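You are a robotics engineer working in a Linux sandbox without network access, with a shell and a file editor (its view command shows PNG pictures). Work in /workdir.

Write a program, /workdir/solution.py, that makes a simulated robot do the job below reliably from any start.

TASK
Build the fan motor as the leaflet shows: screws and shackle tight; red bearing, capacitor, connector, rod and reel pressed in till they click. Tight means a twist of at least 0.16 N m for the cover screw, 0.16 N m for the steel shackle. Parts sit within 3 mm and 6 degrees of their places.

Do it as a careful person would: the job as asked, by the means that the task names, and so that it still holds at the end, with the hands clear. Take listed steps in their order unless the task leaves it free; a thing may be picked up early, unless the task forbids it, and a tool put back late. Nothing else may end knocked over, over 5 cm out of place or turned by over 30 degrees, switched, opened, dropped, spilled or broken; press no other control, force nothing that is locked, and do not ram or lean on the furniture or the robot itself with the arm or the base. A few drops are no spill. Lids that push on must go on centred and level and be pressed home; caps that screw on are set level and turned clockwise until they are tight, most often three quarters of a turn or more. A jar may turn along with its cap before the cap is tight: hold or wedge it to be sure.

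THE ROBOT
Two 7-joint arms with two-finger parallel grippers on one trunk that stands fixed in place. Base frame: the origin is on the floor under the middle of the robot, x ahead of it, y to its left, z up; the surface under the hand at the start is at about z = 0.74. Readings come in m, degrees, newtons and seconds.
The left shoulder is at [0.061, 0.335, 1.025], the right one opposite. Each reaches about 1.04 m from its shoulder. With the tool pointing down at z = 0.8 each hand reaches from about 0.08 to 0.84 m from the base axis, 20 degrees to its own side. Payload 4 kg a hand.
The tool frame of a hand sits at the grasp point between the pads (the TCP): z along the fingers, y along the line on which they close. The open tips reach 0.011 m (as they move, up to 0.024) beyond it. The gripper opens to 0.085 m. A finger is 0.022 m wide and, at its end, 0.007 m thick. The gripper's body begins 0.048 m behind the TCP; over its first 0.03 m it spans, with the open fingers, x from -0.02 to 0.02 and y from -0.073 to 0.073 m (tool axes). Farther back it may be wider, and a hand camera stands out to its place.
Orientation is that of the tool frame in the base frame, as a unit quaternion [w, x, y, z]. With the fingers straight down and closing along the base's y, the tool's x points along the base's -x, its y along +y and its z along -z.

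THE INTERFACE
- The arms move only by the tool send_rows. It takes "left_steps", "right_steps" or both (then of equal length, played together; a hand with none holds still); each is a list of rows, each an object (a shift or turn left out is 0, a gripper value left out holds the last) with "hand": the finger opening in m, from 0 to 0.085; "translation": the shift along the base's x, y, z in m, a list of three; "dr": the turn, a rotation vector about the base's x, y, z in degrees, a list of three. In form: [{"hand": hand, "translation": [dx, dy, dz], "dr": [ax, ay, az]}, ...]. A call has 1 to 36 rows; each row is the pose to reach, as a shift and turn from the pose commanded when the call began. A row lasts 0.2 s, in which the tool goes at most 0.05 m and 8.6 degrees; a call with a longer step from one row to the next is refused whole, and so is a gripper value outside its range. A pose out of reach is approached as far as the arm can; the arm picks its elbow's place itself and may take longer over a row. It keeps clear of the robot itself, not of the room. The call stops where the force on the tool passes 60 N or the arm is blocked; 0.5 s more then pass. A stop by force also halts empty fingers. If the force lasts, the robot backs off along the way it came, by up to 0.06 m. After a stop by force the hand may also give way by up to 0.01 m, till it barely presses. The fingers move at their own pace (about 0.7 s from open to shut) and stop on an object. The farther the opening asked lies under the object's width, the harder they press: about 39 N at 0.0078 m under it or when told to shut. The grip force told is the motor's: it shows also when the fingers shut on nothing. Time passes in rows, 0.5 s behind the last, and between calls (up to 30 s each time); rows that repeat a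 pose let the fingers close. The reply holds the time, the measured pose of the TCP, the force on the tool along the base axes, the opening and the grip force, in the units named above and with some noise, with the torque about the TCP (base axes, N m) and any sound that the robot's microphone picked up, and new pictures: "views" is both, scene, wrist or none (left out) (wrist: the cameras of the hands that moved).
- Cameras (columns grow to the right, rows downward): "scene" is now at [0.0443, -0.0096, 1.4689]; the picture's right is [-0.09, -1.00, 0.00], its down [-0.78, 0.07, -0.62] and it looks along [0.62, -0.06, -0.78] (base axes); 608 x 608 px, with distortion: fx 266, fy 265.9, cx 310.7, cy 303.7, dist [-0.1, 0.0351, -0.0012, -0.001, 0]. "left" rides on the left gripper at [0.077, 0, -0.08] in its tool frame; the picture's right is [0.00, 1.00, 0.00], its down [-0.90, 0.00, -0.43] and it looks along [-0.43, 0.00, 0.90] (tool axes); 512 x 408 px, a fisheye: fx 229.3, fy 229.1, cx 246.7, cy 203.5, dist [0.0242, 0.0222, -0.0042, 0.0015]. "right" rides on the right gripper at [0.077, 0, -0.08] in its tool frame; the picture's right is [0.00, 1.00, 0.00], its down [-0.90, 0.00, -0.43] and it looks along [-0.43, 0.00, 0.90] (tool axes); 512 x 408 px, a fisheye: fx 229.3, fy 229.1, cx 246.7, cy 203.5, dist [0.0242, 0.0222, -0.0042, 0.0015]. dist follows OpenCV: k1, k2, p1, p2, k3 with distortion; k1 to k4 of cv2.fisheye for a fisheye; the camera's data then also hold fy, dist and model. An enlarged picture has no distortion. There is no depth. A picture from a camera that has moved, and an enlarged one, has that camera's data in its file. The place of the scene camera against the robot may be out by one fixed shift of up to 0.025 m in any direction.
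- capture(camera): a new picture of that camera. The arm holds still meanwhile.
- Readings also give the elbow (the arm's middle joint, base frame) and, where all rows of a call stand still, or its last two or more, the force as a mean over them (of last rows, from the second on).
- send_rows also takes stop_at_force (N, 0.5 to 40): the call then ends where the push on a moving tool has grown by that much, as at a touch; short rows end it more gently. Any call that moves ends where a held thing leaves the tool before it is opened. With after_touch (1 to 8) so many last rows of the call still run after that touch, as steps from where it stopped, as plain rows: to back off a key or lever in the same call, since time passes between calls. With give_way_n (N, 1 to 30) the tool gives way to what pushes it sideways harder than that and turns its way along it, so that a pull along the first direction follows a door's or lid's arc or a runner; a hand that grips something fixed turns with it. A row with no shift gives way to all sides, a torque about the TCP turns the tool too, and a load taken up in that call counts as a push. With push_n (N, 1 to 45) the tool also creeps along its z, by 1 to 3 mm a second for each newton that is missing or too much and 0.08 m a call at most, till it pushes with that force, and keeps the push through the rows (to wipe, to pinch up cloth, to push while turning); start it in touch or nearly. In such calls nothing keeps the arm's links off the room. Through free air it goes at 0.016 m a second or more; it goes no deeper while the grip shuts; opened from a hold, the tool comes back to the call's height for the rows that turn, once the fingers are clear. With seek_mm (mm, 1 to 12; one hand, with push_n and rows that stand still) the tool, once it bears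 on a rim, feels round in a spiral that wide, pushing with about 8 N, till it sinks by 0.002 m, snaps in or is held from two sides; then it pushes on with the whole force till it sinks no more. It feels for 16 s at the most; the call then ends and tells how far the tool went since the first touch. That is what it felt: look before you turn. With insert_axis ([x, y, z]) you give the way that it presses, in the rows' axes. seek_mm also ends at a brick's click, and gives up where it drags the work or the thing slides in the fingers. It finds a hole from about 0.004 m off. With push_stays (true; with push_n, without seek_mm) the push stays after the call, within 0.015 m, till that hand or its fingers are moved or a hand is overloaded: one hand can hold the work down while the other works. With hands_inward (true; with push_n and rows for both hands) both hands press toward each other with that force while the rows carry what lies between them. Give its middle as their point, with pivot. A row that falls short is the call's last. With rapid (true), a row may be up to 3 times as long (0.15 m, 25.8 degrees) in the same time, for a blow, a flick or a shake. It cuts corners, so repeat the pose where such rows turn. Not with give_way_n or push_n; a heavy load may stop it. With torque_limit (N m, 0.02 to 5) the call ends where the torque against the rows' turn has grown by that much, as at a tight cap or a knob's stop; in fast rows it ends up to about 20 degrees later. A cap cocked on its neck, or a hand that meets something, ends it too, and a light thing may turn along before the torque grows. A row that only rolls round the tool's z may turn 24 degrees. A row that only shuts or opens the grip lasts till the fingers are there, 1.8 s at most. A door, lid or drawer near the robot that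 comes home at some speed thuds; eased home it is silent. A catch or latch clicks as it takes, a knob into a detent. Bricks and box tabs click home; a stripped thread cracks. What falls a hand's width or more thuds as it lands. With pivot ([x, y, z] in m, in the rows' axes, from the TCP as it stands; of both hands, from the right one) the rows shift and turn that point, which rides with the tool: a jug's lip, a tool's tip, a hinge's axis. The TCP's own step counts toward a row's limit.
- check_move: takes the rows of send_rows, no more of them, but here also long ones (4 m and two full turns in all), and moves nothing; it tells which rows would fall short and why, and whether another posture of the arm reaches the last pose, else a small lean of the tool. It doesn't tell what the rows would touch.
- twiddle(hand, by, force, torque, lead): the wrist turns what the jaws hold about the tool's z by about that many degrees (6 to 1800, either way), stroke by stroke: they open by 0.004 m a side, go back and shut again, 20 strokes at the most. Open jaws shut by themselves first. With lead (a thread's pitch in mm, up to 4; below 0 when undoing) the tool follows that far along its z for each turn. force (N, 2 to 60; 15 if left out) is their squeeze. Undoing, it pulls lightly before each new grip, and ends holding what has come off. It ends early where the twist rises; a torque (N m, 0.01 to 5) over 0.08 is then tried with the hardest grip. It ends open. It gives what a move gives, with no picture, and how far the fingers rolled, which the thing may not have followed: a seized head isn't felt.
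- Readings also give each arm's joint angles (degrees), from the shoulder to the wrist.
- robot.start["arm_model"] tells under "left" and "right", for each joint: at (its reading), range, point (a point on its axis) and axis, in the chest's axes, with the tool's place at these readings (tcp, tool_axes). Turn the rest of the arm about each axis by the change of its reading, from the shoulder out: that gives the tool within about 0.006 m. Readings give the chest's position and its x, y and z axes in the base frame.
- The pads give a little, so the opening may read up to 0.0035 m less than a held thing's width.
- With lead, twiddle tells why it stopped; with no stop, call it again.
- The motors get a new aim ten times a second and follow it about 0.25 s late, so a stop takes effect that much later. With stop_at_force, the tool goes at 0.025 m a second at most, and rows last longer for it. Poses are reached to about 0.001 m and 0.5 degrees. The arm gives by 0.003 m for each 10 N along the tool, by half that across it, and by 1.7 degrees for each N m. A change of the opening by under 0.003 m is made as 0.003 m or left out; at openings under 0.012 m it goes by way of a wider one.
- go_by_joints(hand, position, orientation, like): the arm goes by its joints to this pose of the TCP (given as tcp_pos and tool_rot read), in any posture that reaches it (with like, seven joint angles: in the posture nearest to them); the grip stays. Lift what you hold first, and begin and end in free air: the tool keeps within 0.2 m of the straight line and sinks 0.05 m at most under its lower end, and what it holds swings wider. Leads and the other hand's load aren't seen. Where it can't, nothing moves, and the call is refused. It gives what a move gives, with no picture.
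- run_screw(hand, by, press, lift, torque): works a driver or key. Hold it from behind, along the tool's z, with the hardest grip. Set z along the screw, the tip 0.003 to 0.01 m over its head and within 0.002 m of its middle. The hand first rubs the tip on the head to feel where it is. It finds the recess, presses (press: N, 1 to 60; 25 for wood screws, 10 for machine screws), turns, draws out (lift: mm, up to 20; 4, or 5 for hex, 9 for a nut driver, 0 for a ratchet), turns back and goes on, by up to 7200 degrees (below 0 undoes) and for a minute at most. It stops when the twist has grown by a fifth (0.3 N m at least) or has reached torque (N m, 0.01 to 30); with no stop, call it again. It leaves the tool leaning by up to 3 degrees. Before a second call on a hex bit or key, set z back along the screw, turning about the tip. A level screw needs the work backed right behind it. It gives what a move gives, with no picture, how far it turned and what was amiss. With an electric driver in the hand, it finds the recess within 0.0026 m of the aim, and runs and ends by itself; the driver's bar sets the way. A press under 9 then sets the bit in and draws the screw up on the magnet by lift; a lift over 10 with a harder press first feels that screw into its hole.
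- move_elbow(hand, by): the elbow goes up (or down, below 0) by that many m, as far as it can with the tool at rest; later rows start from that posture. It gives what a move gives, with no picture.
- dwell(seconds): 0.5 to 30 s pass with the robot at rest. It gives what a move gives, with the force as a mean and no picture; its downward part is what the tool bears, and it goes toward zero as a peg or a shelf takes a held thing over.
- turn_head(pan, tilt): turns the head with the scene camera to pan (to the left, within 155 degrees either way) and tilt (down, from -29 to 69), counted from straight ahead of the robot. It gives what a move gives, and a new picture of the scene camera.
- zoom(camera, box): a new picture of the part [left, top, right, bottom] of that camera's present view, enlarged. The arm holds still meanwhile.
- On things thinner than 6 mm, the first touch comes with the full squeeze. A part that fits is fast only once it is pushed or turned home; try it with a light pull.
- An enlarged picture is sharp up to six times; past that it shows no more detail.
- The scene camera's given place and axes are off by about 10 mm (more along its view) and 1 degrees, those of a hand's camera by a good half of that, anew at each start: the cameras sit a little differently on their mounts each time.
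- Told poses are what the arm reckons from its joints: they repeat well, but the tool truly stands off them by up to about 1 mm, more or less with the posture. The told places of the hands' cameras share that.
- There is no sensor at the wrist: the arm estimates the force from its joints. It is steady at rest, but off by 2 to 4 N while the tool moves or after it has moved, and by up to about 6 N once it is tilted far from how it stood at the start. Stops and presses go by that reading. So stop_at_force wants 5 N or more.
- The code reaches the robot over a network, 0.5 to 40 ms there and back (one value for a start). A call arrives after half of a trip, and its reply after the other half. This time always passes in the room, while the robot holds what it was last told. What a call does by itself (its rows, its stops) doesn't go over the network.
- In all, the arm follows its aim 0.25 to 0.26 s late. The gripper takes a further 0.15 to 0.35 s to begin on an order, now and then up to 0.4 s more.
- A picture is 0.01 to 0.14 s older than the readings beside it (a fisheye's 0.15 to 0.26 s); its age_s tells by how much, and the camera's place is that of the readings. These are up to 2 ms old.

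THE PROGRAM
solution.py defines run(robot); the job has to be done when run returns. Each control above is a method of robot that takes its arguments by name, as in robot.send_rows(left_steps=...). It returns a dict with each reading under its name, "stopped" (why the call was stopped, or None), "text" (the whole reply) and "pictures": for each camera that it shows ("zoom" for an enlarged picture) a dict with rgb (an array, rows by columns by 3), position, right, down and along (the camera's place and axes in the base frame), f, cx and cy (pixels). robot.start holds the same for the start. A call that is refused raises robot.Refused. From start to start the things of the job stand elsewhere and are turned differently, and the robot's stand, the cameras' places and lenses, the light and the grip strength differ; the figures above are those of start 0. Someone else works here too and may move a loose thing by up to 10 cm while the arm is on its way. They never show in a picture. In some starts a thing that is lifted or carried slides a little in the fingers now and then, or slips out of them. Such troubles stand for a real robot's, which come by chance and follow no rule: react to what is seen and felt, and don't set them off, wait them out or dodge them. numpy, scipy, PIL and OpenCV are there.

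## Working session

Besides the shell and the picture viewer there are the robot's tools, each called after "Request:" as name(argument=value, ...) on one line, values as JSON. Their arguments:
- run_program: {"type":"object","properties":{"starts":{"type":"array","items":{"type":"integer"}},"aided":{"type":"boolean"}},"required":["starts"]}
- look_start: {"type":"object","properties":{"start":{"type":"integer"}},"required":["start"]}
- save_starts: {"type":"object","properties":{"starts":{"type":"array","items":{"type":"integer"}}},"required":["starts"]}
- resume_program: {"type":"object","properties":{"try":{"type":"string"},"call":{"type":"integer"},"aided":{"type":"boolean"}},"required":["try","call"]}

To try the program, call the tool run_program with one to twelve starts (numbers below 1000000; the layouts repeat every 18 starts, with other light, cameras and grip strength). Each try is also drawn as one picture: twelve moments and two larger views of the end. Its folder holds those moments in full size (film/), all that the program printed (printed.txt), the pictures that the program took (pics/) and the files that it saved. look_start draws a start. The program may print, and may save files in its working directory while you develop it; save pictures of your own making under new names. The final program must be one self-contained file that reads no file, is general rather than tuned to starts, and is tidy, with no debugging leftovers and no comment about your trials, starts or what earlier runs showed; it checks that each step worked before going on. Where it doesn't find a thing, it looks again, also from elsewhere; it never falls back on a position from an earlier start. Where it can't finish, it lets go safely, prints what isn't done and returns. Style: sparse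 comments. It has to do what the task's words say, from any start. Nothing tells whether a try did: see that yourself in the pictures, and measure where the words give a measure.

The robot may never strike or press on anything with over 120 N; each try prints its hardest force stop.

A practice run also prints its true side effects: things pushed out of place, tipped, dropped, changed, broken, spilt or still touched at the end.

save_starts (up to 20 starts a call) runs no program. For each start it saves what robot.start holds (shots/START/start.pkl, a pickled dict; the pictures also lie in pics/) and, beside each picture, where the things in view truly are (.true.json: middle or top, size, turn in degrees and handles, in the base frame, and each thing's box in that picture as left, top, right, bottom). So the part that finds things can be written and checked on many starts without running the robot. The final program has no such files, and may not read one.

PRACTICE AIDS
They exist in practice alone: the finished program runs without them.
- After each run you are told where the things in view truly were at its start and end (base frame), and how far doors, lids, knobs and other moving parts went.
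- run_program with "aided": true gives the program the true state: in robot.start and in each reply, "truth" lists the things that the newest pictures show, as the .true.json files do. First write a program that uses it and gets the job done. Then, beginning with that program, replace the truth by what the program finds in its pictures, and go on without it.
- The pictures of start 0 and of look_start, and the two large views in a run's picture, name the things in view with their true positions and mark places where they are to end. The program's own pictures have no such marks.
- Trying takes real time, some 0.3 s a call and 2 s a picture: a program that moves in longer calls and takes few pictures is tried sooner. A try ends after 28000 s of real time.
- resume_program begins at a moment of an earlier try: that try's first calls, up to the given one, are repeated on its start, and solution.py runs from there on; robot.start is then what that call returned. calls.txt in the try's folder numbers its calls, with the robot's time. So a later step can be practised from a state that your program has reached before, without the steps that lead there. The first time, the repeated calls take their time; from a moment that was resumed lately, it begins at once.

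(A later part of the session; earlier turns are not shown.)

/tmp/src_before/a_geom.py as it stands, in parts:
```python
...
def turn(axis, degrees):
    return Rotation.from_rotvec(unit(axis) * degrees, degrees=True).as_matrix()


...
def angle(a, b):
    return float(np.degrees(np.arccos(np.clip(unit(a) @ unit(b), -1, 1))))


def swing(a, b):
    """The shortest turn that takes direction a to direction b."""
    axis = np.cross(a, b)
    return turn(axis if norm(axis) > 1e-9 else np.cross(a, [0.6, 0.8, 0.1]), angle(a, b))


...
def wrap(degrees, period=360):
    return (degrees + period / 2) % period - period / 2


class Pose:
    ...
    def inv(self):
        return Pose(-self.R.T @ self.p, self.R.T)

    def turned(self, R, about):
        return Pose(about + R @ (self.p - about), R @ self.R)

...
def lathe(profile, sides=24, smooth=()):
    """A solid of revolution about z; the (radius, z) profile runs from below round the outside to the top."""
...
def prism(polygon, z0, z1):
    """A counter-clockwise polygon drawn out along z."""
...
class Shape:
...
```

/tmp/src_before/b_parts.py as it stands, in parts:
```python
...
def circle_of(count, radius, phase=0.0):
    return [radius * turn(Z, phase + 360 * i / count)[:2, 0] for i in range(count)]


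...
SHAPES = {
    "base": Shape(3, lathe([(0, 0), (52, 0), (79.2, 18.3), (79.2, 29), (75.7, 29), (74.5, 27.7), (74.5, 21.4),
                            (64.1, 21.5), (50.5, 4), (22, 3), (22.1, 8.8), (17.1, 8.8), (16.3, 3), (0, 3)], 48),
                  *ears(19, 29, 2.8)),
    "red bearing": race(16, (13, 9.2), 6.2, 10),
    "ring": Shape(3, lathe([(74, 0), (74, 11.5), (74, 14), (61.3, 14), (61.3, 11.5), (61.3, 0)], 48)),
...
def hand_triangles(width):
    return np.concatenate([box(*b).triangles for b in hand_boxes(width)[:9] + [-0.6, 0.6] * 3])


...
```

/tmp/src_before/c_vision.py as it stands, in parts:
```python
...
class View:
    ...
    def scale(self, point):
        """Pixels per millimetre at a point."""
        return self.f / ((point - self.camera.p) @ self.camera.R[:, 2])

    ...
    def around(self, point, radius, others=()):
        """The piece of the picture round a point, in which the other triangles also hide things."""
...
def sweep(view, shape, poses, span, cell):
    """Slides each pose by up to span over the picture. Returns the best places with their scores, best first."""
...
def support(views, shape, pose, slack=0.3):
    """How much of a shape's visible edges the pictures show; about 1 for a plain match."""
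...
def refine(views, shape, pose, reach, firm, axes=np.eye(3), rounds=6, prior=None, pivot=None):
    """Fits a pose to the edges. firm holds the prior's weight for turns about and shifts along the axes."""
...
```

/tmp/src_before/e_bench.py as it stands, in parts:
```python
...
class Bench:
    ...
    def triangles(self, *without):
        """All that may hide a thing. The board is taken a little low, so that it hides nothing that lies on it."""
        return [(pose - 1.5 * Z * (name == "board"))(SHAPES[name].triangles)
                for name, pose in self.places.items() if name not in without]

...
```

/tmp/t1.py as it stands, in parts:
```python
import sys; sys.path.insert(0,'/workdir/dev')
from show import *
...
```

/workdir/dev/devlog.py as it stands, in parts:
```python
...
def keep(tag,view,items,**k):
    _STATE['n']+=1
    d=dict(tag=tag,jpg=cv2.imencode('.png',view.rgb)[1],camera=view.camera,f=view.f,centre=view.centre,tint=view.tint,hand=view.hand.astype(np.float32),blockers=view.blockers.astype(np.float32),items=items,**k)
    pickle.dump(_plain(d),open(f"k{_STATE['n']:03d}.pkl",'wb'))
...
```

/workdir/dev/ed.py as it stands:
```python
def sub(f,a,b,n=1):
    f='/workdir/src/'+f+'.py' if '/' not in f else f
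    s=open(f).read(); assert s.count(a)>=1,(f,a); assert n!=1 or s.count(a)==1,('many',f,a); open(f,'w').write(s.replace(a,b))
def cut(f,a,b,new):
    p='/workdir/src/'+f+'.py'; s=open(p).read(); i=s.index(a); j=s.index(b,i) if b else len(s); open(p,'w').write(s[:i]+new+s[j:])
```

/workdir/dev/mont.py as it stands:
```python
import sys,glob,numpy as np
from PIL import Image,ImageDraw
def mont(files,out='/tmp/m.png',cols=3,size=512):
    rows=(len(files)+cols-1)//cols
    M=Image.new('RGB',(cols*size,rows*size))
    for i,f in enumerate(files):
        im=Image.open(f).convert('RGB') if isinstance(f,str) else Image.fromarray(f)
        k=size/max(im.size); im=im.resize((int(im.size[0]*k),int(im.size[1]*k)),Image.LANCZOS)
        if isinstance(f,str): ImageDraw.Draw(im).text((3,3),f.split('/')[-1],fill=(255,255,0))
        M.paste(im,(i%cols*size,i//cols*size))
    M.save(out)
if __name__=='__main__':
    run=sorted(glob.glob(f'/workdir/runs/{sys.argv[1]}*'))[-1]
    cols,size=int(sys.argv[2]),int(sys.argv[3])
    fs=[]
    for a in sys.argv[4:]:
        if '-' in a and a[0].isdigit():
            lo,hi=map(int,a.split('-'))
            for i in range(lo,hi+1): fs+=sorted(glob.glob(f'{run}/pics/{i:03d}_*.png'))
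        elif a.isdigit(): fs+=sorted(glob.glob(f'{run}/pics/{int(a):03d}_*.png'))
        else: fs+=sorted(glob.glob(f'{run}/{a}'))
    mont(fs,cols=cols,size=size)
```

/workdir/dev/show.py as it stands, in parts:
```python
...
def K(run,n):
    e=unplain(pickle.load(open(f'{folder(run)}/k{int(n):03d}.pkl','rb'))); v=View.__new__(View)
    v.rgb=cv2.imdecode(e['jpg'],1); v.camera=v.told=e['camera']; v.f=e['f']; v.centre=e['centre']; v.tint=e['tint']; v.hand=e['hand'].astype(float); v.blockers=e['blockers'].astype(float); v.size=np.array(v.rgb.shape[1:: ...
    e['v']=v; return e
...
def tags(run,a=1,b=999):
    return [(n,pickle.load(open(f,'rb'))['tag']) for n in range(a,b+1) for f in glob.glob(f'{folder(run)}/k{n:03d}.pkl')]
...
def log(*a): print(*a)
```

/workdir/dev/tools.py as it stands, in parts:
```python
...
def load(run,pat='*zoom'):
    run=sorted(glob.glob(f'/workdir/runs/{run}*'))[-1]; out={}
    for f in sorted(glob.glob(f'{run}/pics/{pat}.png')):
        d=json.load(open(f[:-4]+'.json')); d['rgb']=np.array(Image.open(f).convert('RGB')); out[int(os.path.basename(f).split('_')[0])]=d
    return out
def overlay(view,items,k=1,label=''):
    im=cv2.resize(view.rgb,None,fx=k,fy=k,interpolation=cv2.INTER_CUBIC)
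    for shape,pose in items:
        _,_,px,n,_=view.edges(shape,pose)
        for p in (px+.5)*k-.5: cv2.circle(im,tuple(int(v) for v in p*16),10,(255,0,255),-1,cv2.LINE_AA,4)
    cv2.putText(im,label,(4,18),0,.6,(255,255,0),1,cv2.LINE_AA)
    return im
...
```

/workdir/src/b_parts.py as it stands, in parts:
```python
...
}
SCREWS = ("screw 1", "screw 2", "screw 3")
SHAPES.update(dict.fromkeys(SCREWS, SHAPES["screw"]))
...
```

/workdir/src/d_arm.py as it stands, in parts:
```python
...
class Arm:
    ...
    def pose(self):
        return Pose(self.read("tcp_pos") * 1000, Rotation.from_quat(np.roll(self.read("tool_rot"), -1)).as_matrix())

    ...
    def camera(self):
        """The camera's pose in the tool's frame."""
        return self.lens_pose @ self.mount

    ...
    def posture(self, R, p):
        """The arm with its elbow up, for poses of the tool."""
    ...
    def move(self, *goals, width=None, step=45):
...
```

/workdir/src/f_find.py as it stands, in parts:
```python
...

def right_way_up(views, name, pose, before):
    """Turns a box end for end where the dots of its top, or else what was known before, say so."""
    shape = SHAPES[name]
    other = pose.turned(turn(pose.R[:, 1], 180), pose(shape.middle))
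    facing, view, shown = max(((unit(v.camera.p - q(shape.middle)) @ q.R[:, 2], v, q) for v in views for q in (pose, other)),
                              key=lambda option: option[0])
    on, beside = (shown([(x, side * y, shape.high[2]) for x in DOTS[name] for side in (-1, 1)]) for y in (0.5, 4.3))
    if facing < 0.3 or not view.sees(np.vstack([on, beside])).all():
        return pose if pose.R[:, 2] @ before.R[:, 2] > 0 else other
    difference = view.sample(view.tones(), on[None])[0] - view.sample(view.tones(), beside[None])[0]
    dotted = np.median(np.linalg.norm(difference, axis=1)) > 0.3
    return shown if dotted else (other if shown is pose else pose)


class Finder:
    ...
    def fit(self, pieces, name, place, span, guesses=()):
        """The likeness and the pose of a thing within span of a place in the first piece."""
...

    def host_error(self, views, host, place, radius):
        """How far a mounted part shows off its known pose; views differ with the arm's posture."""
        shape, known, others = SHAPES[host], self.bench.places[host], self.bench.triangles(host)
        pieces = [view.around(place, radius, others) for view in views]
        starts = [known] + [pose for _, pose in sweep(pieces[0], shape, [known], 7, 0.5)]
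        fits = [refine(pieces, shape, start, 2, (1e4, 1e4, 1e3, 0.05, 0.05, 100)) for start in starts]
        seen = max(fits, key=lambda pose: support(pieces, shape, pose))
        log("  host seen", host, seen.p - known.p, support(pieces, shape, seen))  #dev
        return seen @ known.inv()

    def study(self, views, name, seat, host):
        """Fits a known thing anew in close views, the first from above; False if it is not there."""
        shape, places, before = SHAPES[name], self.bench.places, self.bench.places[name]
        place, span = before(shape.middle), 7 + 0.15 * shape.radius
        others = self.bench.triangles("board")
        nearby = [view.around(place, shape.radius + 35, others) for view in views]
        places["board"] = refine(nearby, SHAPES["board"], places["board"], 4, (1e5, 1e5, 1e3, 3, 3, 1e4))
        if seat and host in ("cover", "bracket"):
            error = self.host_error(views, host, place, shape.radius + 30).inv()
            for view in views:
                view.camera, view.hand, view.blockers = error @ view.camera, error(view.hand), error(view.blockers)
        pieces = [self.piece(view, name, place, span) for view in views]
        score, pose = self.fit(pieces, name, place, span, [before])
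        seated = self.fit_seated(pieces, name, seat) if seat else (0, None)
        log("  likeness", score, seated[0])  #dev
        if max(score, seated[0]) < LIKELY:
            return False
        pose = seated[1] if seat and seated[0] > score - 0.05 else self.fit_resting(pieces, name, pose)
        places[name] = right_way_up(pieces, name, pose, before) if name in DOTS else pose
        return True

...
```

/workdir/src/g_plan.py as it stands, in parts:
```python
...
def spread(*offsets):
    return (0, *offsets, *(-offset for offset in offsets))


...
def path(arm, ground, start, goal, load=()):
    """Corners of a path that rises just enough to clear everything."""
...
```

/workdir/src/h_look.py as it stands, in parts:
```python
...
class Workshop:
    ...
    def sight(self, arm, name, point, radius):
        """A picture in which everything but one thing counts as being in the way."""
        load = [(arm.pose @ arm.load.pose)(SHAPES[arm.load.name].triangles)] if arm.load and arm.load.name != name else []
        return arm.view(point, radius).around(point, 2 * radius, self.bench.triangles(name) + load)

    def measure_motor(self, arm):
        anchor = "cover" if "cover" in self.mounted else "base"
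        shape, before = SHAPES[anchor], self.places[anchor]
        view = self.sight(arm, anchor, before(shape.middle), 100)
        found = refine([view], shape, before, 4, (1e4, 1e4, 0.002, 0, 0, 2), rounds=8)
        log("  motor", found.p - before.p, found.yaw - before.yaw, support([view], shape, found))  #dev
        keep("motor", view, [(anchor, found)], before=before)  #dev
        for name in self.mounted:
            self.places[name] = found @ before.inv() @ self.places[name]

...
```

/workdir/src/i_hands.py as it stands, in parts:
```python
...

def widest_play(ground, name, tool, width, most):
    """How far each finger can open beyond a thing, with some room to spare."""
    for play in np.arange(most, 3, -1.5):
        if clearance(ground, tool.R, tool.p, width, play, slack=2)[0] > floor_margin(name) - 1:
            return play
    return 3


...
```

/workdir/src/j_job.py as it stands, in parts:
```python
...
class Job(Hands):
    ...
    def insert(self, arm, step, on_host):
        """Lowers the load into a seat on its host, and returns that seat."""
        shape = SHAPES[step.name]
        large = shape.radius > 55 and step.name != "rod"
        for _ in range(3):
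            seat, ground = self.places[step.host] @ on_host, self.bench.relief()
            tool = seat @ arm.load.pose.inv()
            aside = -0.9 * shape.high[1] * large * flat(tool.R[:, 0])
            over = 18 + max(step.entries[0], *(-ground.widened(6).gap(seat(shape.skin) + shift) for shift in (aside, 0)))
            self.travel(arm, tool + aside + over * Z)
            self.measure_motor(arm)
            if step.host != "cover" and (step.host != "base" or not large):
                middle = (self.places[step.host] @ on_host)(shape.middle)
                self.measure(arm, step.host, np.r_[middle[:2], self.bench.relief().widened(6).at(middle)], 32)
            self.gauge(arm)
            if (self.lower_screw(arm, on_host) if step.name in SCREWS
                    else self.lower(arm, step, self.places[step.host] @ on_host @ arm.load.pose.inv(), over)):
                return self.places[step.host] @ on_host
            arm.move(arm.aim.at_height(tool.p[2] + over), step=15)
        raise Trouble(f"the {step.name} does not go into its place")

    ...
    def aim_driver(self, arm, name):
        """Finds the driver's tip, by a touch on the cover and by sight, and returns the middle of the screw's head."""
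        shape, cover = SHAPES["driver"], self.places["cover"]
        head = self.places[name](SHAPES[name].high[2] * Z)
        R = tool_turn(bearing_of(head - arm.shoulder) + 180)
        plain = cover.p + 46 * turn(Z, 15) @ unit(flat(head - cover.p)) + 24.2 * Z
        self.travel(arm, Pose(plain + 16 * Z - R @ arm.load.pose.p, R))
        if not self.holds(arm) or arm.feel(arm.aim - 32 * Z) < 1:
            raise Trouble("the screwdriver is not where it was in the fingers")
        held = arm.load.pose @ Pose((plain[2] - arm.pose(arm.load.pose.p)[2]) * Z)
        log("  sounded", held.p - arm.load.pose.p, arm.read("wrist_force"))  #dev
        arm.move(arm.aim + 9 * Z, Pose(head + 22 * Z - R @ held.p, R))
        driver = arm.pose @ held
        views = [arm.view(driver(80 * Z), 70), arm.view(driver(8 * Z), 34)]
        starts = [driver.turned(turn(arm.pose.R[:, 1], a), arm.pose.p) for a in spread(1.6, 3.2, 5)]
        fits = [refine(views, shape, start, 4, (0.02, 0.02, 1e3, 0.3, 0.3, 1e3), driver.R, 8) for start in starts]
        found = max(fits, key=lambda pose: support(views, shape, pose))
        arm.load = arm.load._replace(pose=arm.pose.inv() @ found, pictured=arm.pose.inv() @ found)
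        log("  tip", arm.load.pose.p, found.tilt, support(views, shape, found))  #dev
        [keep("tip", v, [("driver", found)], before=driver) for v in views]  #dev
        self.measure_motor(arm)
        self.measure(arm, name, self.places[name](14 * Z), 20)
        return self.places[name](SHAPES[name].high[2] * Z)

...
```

View /tmp/m.png

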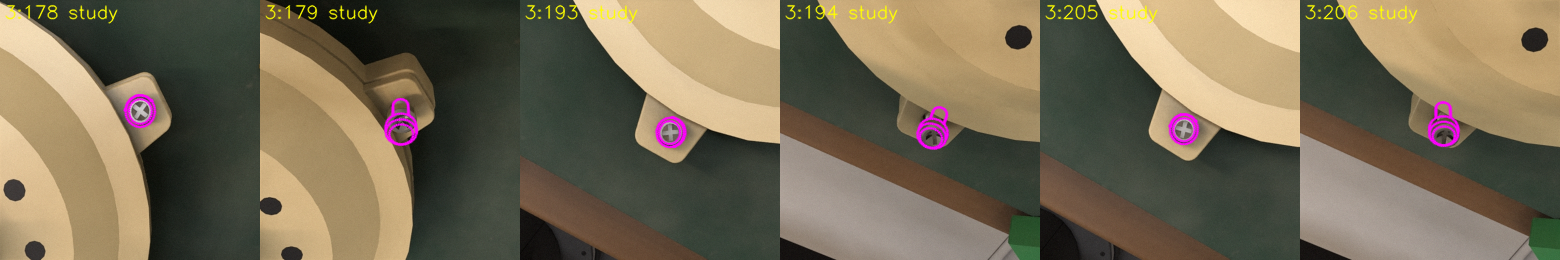

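```bash
cd /workdir; cat > /tmp/e5.py <<'E'
import sys; sys.path.insert(0,'/workdir/dev')
from ed import *
cut('f_find','    def host_error(','    def study(self','''    def host_error(self, views, host, place, radius):
        """How far a mounted part shows off its known pose; views differ with the arm's posture."""
        known, others = self.bench.places[host], self.bench.triangles(host)
        seen = fit_level([view.around(place, radius, others) for view in views], SHAPES[host], known)
        log("  host seen", host, seen(known.inv()(place)) - place, seen.yaw - known.yaw)  #dev
        return seen @ known.inv()

''')
sub('f_find','''def right_way_up(''','''def fit_level(views, shape, pose):
    """Fits a level part at its known height; it may have been pushed round a little."""
    fits = [refine(views, shape, pose.turned(turn(Z, a), pose.p), 3.5, (1e4, 1e4, 0.002, 0.02, 0.02, 100), rounds=8)
            for a in (0, -2.5, 2.5, -5, 5)]
    return max(fits, key=lambda fit: support(views, shape, fit) - 0.004 * abs(wrap(fit.yaw - pose.yaw)))


def right_way_up(''')
cut('h_look','    def measure_motor(',None,'''    def move_motor(self, change):
        self.places.update({name: change @ self.places[name] for name in self.mounted})

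    def measure_motor(self, arm):
        anchor = "cover" if "cover" in self.mounted else "base"
        shape, before = SHAPES[anchor], self.places[anchor]
        view = self.sight(arm, anchor, before(shape.middle), 100)
        found = fit_level([view], shape, before)
        log("  motor", found.p - before.p, found.yaw - before.yaw, support([view], shape, found))  #dev
        keep("motor", view, [(anchor, found)], before=before)  #dev
        self.move_motor(found @ before.inv())

    def measure(self, arm, name, point, radius):
        """Measures a mounted part closely round a point."""
        view, before = self.sight(arm, name, point, radius), self.places[name]
        spin = 0.01 if name in ("bracket", "shackle") else 1e3
        found = refine([view], SHAPES[name], before, 2.2, (1e3, 1e3, spin, 0.05, 0.05, 100))
        log("  host", name, found.p - before.p, found.yaw, support([view], SHAPES[name], found))  #dev
        keep("host", view, [(name, found)], before=before)  #dev
        if name == "cover":
            self.move_motor(Pose(found.p - before.p))
        else:
            self.places[name] = found
''')
E
python3 /tmp/e5.py;  OMP_NUM_THREADS=1 python3 /tmp/t1.py 032_start3 032_start0 2>&1 | grep screw | cut -c1-150
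cat > /tmp/t2.py <<'E'
import sys; sys.path.insert(0,'/workdir/dev')
from show import *
ims=[]; shape=SHAPES['driver']
def tool_of(v):
    A=hand_triangles(9)[96:].reshape(-1,3); B=v.hand[96:].reshape(-1,3); a,b=A.mean(0),B.mean(0)
    U,_,Vt=np.linalg.svd((B-b).T@(A-a)); R=U@np.diag([1,1,np.linalg.det(U@Vt)])@Vt; return Pose(b-R@a,R)
for run in ('032_start0','032_start10'):
    T=[n for n,t in tags(run,130,260) if t=='tip'][::2]
    for n in T[:12:2]:
        a,b=K(run,n),K(run,n+1); views=[a['v'],b['v']]; driver=a['before']; tool=tool_of(a['v'])
        starts = [driver.turned(turn(tool.R[:, 1], x), tool.p) for x in spread(1.6, 3.2, 5)]
        fits = [refine(views, shape, start, 4, (0.02, 0.02, 1e3, 0.3, 0.3, 1e3), driver.R, 8) for start in starts]
        print(run,n,tool.inv()(driver.p),[ '%.1f:%.2f'%(tool.inv()(f.p)[0],support(views,shape,f)) for f in fits])
        f=max(fits,key=lambda q:support(views,shape,q))
        ims.append(overlay(b['v'],[(shape,f)],266/max(b['v'].size),str(n)))
        if n==T[0]: ims.append(overlay(a['v'],[(shape,f)],266/max(a['v'].size),str(n)))
mont(ims[:12],cols=6,size=266)
E
OMP_NUM_THREADS=1 python3 /tmp/t2.py
```

```text
start3 106 screw 1 True [-0.  -0.5 -0. ] like 0.52 0.43 d [-1.1 -2.8 -0. ] t0.0 y3.5 mis 1.01 ('21', '-38.0', '779')
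start3 114 screw 1 True [ 1.7 -1.6  0. ] like 0.65 0.63 d [ 0.4  0.7 -0.2] t1.5 y-3.5 mis 0.26 ('0', '-49.0', '778')
start3 118 screw 1 True [ 1.9 -2.  -0. ] like 0.65 0.64 d [ 0.3  0.9 -0.8] t2.1 y-0.2 mis 0.33 ('0', '-49.0', '778')
start3 122 screw 1 True [ 1.6 -1.6 -0. ] like 0.69 0.59 d [-0.4 -0.3 -0. ] t0.0 y-9.3 mis 0.16 ('0', '-49.0', '778')
start3 130 screw 1 True [ 0.  -1.7  0. ] like 0.68 0.56 d [0.9 0.6 0. ] t0.0 y-3.8 mis 0.36 ('0', '-51.0', '778')
start3 149 screw 2 True [ 1.9 -1.7 -0. ] like 0.54 0.20 d [ 1.5 -3.6  0. ] t0.0 y-4.2 mis 1.28 ('20', '-93.0', '776')
start3 156 screw 2 True [-2.3  1.9 -0. ] like 0.45 0.20 d [ 2.1 -6.1  0.9] t69.7 y-58.1 mis 4.65 ('54', '-90.0', '779')
start3 160 screw 2 True [-8.2 -0.9  0. ] like 0.45 0.09 d [ 9.  -2.  -1.6] t42.0 y58.3 mis 3.09 ('54', '-90.0', '779')
start3 164 screw 2 True [-1.5  1.8 -0. ] like 0.43 0.18 d [ 1.3 -5.4  1.1] t75.5 y36.9 mis 5.03 ('54', '-90.0', '779')
start3 178 screw 2 True [-3.5 -3.1  0. ] like 0.51 0.15 d [ 7.2 -0.2  0.3] t18.4 y-20.9 mis 2.41 ('0', '144.0', '778')
start3 193 screw 2 True [ 2.4 -5.8 -0. ] like 0.62 0.56 d [-1.2 -0.3 -0. ] t0.0 y-0.9 mis 0.41 ('0', '35.0', '778')
start3 195 screw 2 True [ 2.3 -5.5  0. ] like 0.69 0.67 d [-0.2 -0.8  0.8] t0.9 y-0.3 mis 0.46 ('0', '35.0', '778')
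start3 197 screw 2 True [ 2.4 -5.3  0. ] like 0.68 0.57 d [-0.2 -0.9  0. ] t0.0 y3.9 mis 0.29 ('0', '35.0', '778')
start3 205 screw 2 True [ 2.1 -2.7  0. ] like 0.64 0.55 d [-0.2 -0.4  0. ] t0.0 y-4.0 mis 0.14 ('0', '17.0', '778')
start0 95 screw 1 True [ 0.5 -0.4 -0. ] like 0.62 0.57 d [-0.8  0.9 -0. ] t0.0 y-2.4 mis 0.41 ('0', '-72.0', '778')
start0 131 screw 2 True [-0.2 -0.5  0. ] like 0.71 0.54 d [0.4 1.5 0. ] t0.0 y0.8 mis 0.51 ('0', '-12.0', '778')
start0 160 screw 3 True [ 0.4  1.5 -0. ] like 0.67 0.58 d [-0.2  1.   0. ] t0.0 y-57.1 mis 0.33 ('0', '-38.0', '778')
start0 167 screw 3 True [ 0.3 -0.5  0. ] like 0.70 0.61 d [-1.1  0.7  0. ] t0.0 y-0.6 mis 0.46 ('0', '-43.0', '778')
032_start0 175 [ -0.86  -0.99 179.82] ['-3.5:0.13', '-1.3:0.12', '-0.3:0.12', '21.5:0.08', '-3.9:0.13', '-4.2:0.13', '-4.5:0.13']
032_start0 183 [ -2.73   0.3  179.68] ['-2.1:0.13', '-1.8:0.13', '-1.5:0.13', '14.4:0.06', '-2.6:0.13', '-3.1:0.13', '-4.2:0.13']
032_start0 191 [ -1.56   0.74 179.51] ['0.4:0.14', '0.8:0.13', '1.8:0.14', '10.7:0.09', '0.3:0.13', '0.1:0.13', '-0.1:0.14']
032_start0 199 [  1.96   1.23 179.14] ['1.1:0.14', '3.6:0.14', '4.4:0.14', '13.6:0.09', '0.8:0.14', '0.1:0.14', '-0.7:0.14']
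032_start0 207 [  3.02   1.08 183.66] ['2.6:0.14', '3.2:0.13', '6.9:0.12', '13.0:0.10', '2.1:0.14', '1.5:0.13', '1.3:0.13']
032_start0 215 [  2.51   0.66 183.33] ['3.6:0.14', '3.9:0.14', '4.6:0.13', '11.1:0.11', '3.1:0.14', '2.8:0.13', '2.4:0.13']
032_start10 137 [  0.99  -0.27 179.46] ['1.8:0.14', '1.9:0.14', '4.5:0.10', '25.7:0.09', '1.6:0.14', '1.1:0.14', '-1.1:0.14']
032_start10 145 [ -1.34   0.08 178.87] ['-2.1:0.14', '-1.7:0.14', '-1.2:0.14', '21.8:0.09', '-2.5:0.14', '-3.0:0.14', '-3.8:0.13']
032_start10 153 [ -3.31   0.39 183.64] ['-3.0:0.11', '-2.5:0.11', '-1.5:0.10', '9.4:0.09', '-3.4:0.11', '-3.9:0.12', '-15.3:0.05']
```

View /tmp/m.png

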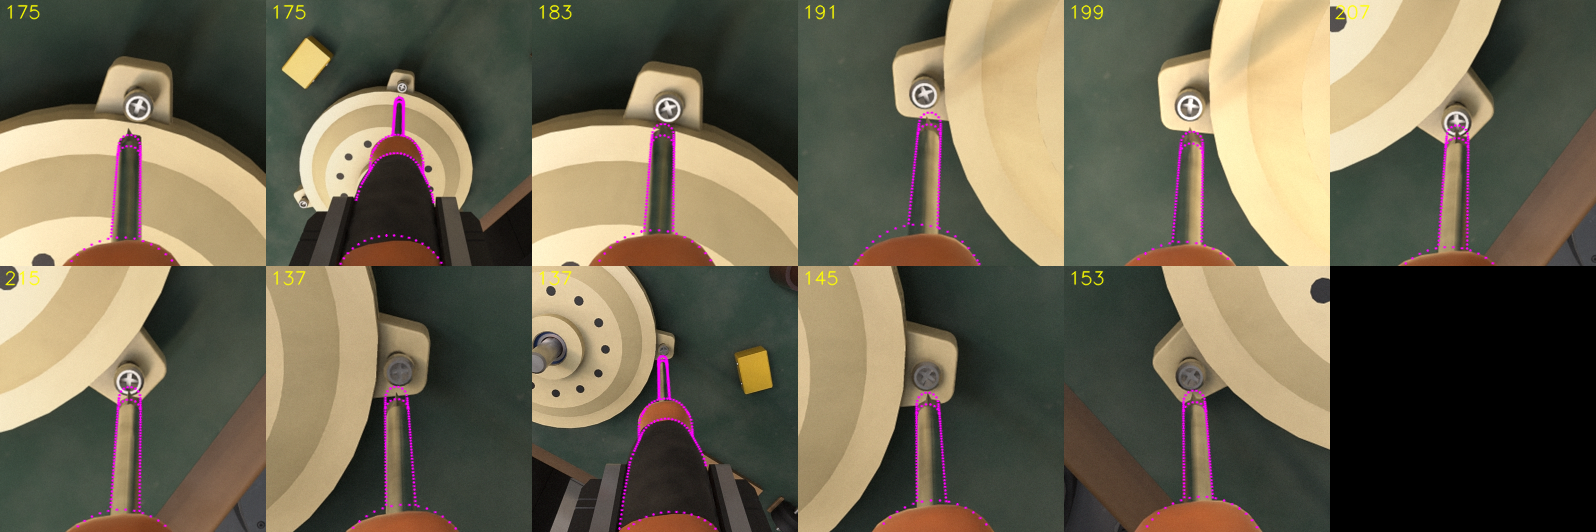

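```bash
cd /workdir; cat > /tmp/t3.py <<'E'
import sys; sys.path.insert(0,'/workdir/dev')
from show import *
ims=[]; shape=SHAPES['driver']
for run,ns in (('032_start0',(176,192,200,216)),('032_start10',(138,146))):
    for n in ns:
        b=K(run,n); v=b['v']; q=b['items'][0][1]; p=v.around(q(6*Z),9)
        print(v.size,v.scale(q.p),angle(q.p-v.camera.p,-q.R[:,2]))
        ims.append(overlay(p,[],266/max(p.size),str(n)))
mont(ims[:12],cols=6,size=266)
E
OMP_NUM_THREADS=1 python3 /tmp/t3.py
```

```text
[512 512] 6.987047318053185 15.945662968384136
[512 512] 7.053692453535474 16.766775615248278
[512 512] 7.077215421603593 17.023219927934047
[512 512] 6.978603072196003 17.88107413365855
[512 512] 7.101030689162418 16.938314582820823
[512 512] 7.084153699052145 16.41518895171158
```

View /tmp/m.png

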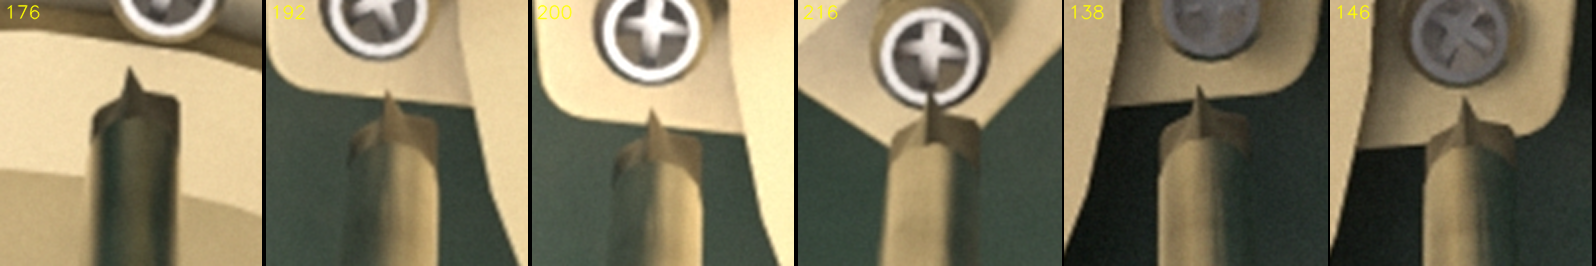

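```bash
cd /workdir; cat > /tmp/e6.py <<'E'
import sys; sys.path.insert(0,'/workdir/dev')
from ed import *
sub('b_parts','''SCREWS = ("screw 1"''','''SHAPES["bit"] = Shape(0.5, lathe([(0, 15), (2.95, 15), (2.95, 50)]),
                      prism([point for pair in zip(circle_of(4, 3), circle_of(4, 1.15, 45)) for point in pair], 4, 15))
SCREWS = ("screw 1"''')
sub('i_hands','''def widest_play(''','''def fit_driver(view, expected, grip):
    """The pose of the screwdriver, turned about the grip so that the wings of its bit match a picture."""
    shape = SHAPES["bit"]
    spun = [expected @ Pose(R=turn(Z, a)) for a in range(0, 90, 6)]
    fits = [refine([view], shape, pose, 0.6, (0.3, 0.3, 0, 0, 0, 1e3), pivot=4 * Z)
            for _, pose in sweep(view, shape, spun, 10, 0.2)[:5]]
    tip = max(fits, key=lambda pose: support([view], shape, pose)).p
    return expected.turned(swing(expected.p - grip, tip - grip), grip)


def widest_play(''')
cut('j_job','''        arm.move(arm.aim + 9 * Z, Pose(head''','''        self.measure_motor(arm)
        self.measure(arm, name''','''        arm.move(arm.aim + 7 * Z)
        view = arm.view(arm.pose(held(8 * Z)), 26)
        held = arm.pose.inv() @ fit_driver(view, arm.pose @ held, arm.pose.p)
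        arm.load = arm.load._replace(pose=held, pictured=held)
        log("  tip", held.p)  #dev
        keep("tip", view, [("driver", arm.pose @ held)])  #dev
        arm.move(Pose(head + 24 * Z - R @ held.p, R))
''')
sub('j_job','''        shape, cover = SHAPES["driver"], self.places["cover"]
        head = self''','''        cover = self.places["cover"]
        head = self''')
E
python3 /tmp/e6.py; cat > /tmp/t2.py <<'E'
import sys; sys.path.insert(0,'/workdir/dev')
from show import *
import tools
ims=[]; shape=SHAPES['bit']
def tool_of(v):
    A=hand_triangles(9)[96:].reshape(-1,3); B=v.hand[96:].reshape(-1,3); a,b=A.mean(0),B.mean(0)
    U,_,Vt=np.linalg.svd((B-b).T@(A-a)); R=U@np.diag([1,1,np.linalg.det(U@Vt)])@Vt; return Pose(b-R@a,R)
for run in ('032_start0','032_start10'):
    T=[n for n,t in tags(run,130,260) if t=='tip'][::2]
    for n in T[:14]:
        b=K(run,n+1); v=b['v']; driver=b['before']; tool=tool_of(v)
        driver=driver@Pose((tool.inv()(driver.p)[2]-179.5)*Z)
        fs=[fit_driver(v,driver.turned(turn(tool.R[:,1],a),tool.p),tool.p) for a in (0,-1.5,1.5)]
        print(n,[tool.inv()(f.p)[:2].round(1).tolist() for f in fs],end=' | ' if len(ims)%2==0 else '\n')
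        f=max((fs[0]@Pose(R=turn(Z,a)) for a in range(0,90,5)),key=lambda q:support([v],shape,q))
        p=v.around(f(6*Z),11); ims.append(overlay(p,[(shape,f)],200/max(p.size),str(n)))
mont(ims[:24],cols=8,size=200)
E
OMP_NUM_THREADS=1 python3 /tmp/t2.py
```

```text
175 [[-2.1, -0.7], [-2.2, -0.7], [-2.0, -0.7]] | 179 [[-5.6, 0.2], [-5.8, 0.2], [-1.9, 0.3]]
183 [[-1.8, 0.2], [-1.9, 0.3], [-1.7, 0.2]] | 187 [[-4.2, 0.7], [-15.6, 0.2], [-4.0, 0.7]]
191 [[-0.1, 1.0], [-0.4, 1.0], [1.0, 1.0]] | 195 [[0.6, 0.8], [0.5, 0.8], [0.7, 0.8]]
199 [[1.3, 1.0], [0.4, 0.9], [1.4, 0.9]] | 203 [[2.4, 0.9], [2.3, 0.9], [2.5, 0.9]]
207 [[2.8, 0.8], [2.2, 0.8], [2.9, 0.8]] | 211 [[3.5, 0.9], [3.4, 0.9], [3.6, 0.8]]
215 [[4.1, 0.8], [4.0, 0.8], [4.3, 0.8]] | 219 [[4.1, 0.5], [4.0, 0.5], [4.2, 0.5]]
230 [[-2.0, 6.3], [-2.1, 6.3], [-1.8, 6.3]] | 234 [[-8.0, 1.6], [-8.5, 1.6], [-7.6, 1.7]]
137 [[-0.2, 0.1], [0.0, 0.3], [0.0, 0.2]] | 141 [[-1.2, 0.4], [-1.3, 0.4], [-1.1, 0.4]]
145 [[-2.8, 0.5], [-2.8, 0.6], [-2.5, 0.5]] | 149 [[-3.1, 0.5], [-3.6, 0.5], [-2.7, 0.4]]
153 [[-3.1, 0.5], [-3.7, 0.6], [-3.0, 0.5]] | 157 [[-3.9, 1.2], [-4.6, 1.2], [-3.8, 1.2]]
```

View /tmp/m.png

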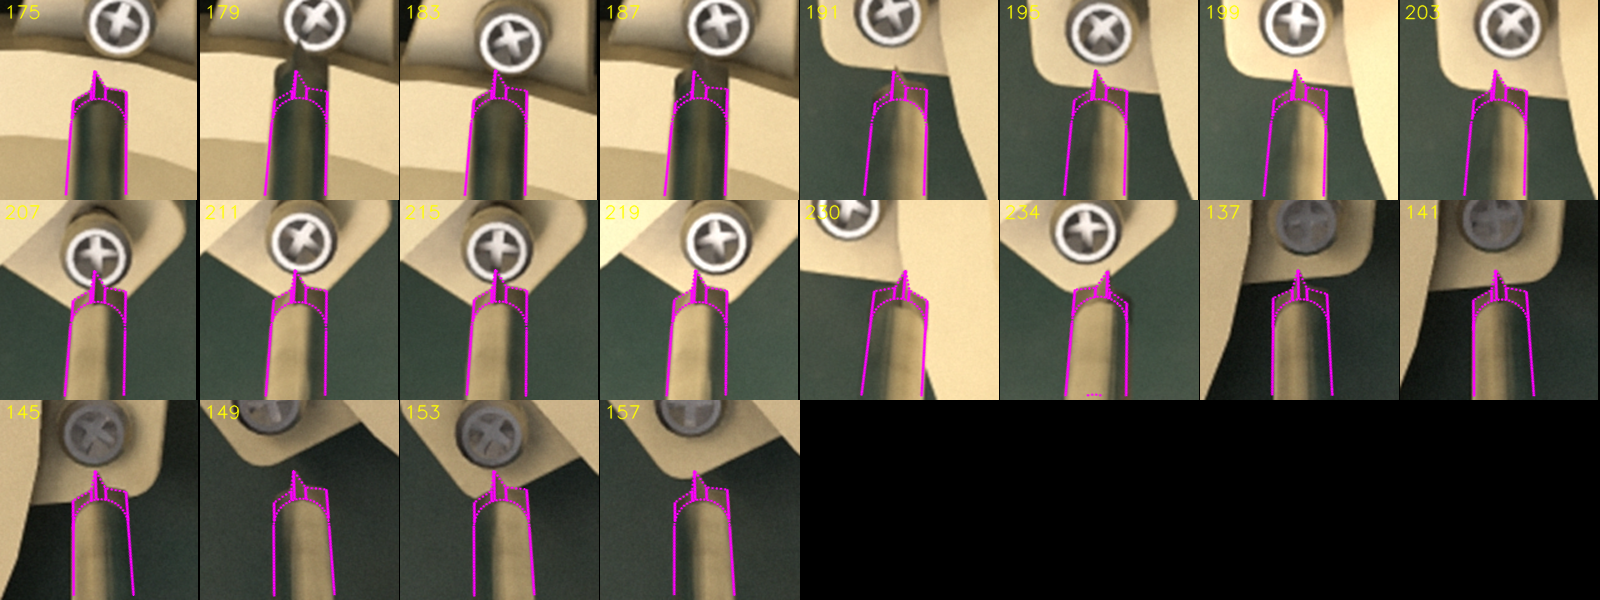

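```bash
cd /workdir; ls; wc -l src/*.py; cat dev/build.py; cat dev/devlog.py
```

```text
dev
pics
runs
shots
solution.py
src
start0
   218 src/a_geom.py
   116 src/b_parts.py
   252 src/c_vision.py
   215 src/d_arm.py
   105 src/e_bench.py
   236 src/f_find.py
   268 src/g_plan.py
   225 src/h_look.py
   190 src/i_hands.py
   450 src/j_job.py
  2275 total
import glob,sys,re,base64,zlib
mode=sys.argv[1] if len(sys.argv)>1 else 'dev'
parts=[open(f).read() for f in sorted(glob.glob('/workdir/src/*.py'))]
s='\n\n'.join(parts); extras=sys.argv[2:]
if mode=='final':
    s=''.join(l for l in s.splitlines(True) if not l.rstrip().endswith('#dev'))
else:
    s+='\n\n'+open('/workdir/dev/devlog.py').read()
    if mode=='resume':
        s+='\n_SAVED=%r\n'%base64.b64encode(zlib.compress(open(f'/workdir/runs/{extras[0]}/s{int(extras[1]):04d}.pkl','rb').read()))+open('/workdir/dev/resume.py').read(); extras=extras[2:]
    for extra in extras: s+='\n\n'+open(extra).read()
open('/workdir/solution.py','w').write(s); compile(s,'solution.py','exec'); print(len(s.splitlines()),'lines')
import pickle, time, traceback, os
_T0=time.time(); _STATE={'t':0,'n':0,'calls':0,'truth':[]}
np.set_printoptions(precision=1,suppress=True,linewidth=250)
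_NAMES={'green connector':'connector','steel shackle':'shackle','top motor cover':'cover','rotor ring':'ring','white bracket':'bracket','cross screwdriver':'driver','yellow capacitor':'capacitor','short down rod':'rod','brown canopy':'canopy','copper stator':'stator','blue bearing':'blue bearing','cover screw':'screw','red bearing':'red bearing','brass spacer':'spacer','rubber reel':'reel'}
def log(*a):
    with open('log.txt','a') as f: print(f"{_STATE['t']:.0f}s c{_STATE['calls']} k{_STATE['n']}",*[f'{x:.2f}' if isinstance(x,(float,np.floating)) else x for x in a],file=f)
def log_call(arm,name,arguments,reply):
    _STATE['t']=reply.get('t',_STATE['t']); _STATE['calls']+=1
    T=reply.get('truth')
    if T:
        T=T if isinstance(T,list) else T.get('things',[]); names={t['name'] for t in T}
        old=[t for t in _STATE['truth'] if t['name'] not in names or t['name']=='cover screw' and all(norm(np.array(t['centre'])-u['centre'])>.012 for u in T if u['name']==t['name'])]
        _STATE['truth']=list(T)+old[:30]
    for l in reply['text'].splitlines():
        if l.startswith('heard'): log('   ',l)
    if name=='check_move' and 'every row is in reach' not in reply['text']: log('    check',arm.side,reply['text'][:200].replace('\n',' '))
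    if reply.get('stopped') and not {'stop_at_force','torque_limit','seek_mm'}&set(arguments): log('    STOP',reply['stopped'])
def told(job,name,pose=None,host=None):
    pose=pose or job.places.get(name)
    if pose is None: return ('none',)
    S=SHAPES[name]; c=pose((S.low+S.high)/2); T=[t for t in _STATE['truth'] if _NAMES.get(t['name'])==name.rstrip(' 123')]
    out=[c,'t%.0f'%pose.tilt]
    if T:
        t=min(T,key=lambda t:norm(np.array(t['centre'])*1000-c)); out+=['err',c-np.array(t['centre'])*1000,'T t%s y%s z%.0f'%(t['tilt'],t['yaw'],t['foot_top_z'][0]*1000)]
    return out
def _plain(x):
    if isinstance(x,Pose): return ('P',x.p,x.R)
    if isinstance(x,dict): return {k:_plain(v) for k,v in x.items()}
    if isinstance(x,(list,tuple)): return [_plain(v) for v in x]
    return x
def keep(tag,view,items,**k):
    _STATE['n']+=1
    d=dict(tag=tag,jpg=cv2.imencode('.png',view.rgb)[1],camera=view.camera,f=view.f,centre=view.centre,tint=view.tint,hand=view.hand.astype(np.float32),blockers=view.blockers.astype(np.float32),items=items,**k)
    pickle.dump(_plain(d),open(f"k{_STATE['n']:03d}.pkl",'wb'))
def checkpoint(job,what):
    d=dict(places=job.places,floor=job.bench.backdrop,table=(job.bench.table.corner,),board0=job.bench.table.heights[600,850],
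        job={k:v for k,v in vars(job).items() if k not in('arms','bench','finder','places','views')},state=_STATE,
        arms=[{k:(tuple(v) if k=='load' and v else {a:(np.zeros(b.shape[:2]+(0,)) if a=='rgb' else b) for a,b in v.items()} if k=='lens' else v) for k,v in vars(a).items() if k not in('robot','readings')} for a in job.arms],
        readings={k:v for k,v in job.arms[0].readings.items() if k.startswith(('left','right'))})
    pickle.dump(_plain(d),open(f"s{_STATE['calls']:04d}.pkl",'wb')); log('==',what)
_log_call=log_call
def log_call(arm,name,arguments,reply):
    _log_call(arm,name,arguments,reply)
    if name not in('zoom','check_move','capture'):
        with open('trace.txt','a') as f: print(_STATE['calls'],name[:5],arm.side[0],arm.pose.p.round(1),(arm.pose.R[:,2]*10).round(),(arm.read('elbow')*1000).round(),arm.read('joint angles').round(),arm.read('wrist_force'),round(arm.width,1),file=f)
_START=int((os.getcwd().rsplit('start',1)+['x'])[1]) if os.getcwd().rsplit('start',1)[-1].isdigit() else -1
_CAP=globals().get('_CAP',80*60)
class _Late(BaseException): pass
_log_call2=log_call
def log_call(arm,name,arguments,reply):
    _log_call2(arm,name,arguments,reply)
    if time.time()-_T0>_CAP: raise _Late()
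_run=run
def run(robot):
    log('cwd',os.getcwd(),sorted(robot.start.keys())[:3])
    try: _run(robot)
    except _Late: log('LATE'); print('LATE')
    except Exception: log(traceback.format_exc()); print(traceback.format_exc())
    log('END real',time.time()-_T0,'cpu',time.process_time()); print('END sim',_STATE['t'],'real',round(time.time()-_T0))
```

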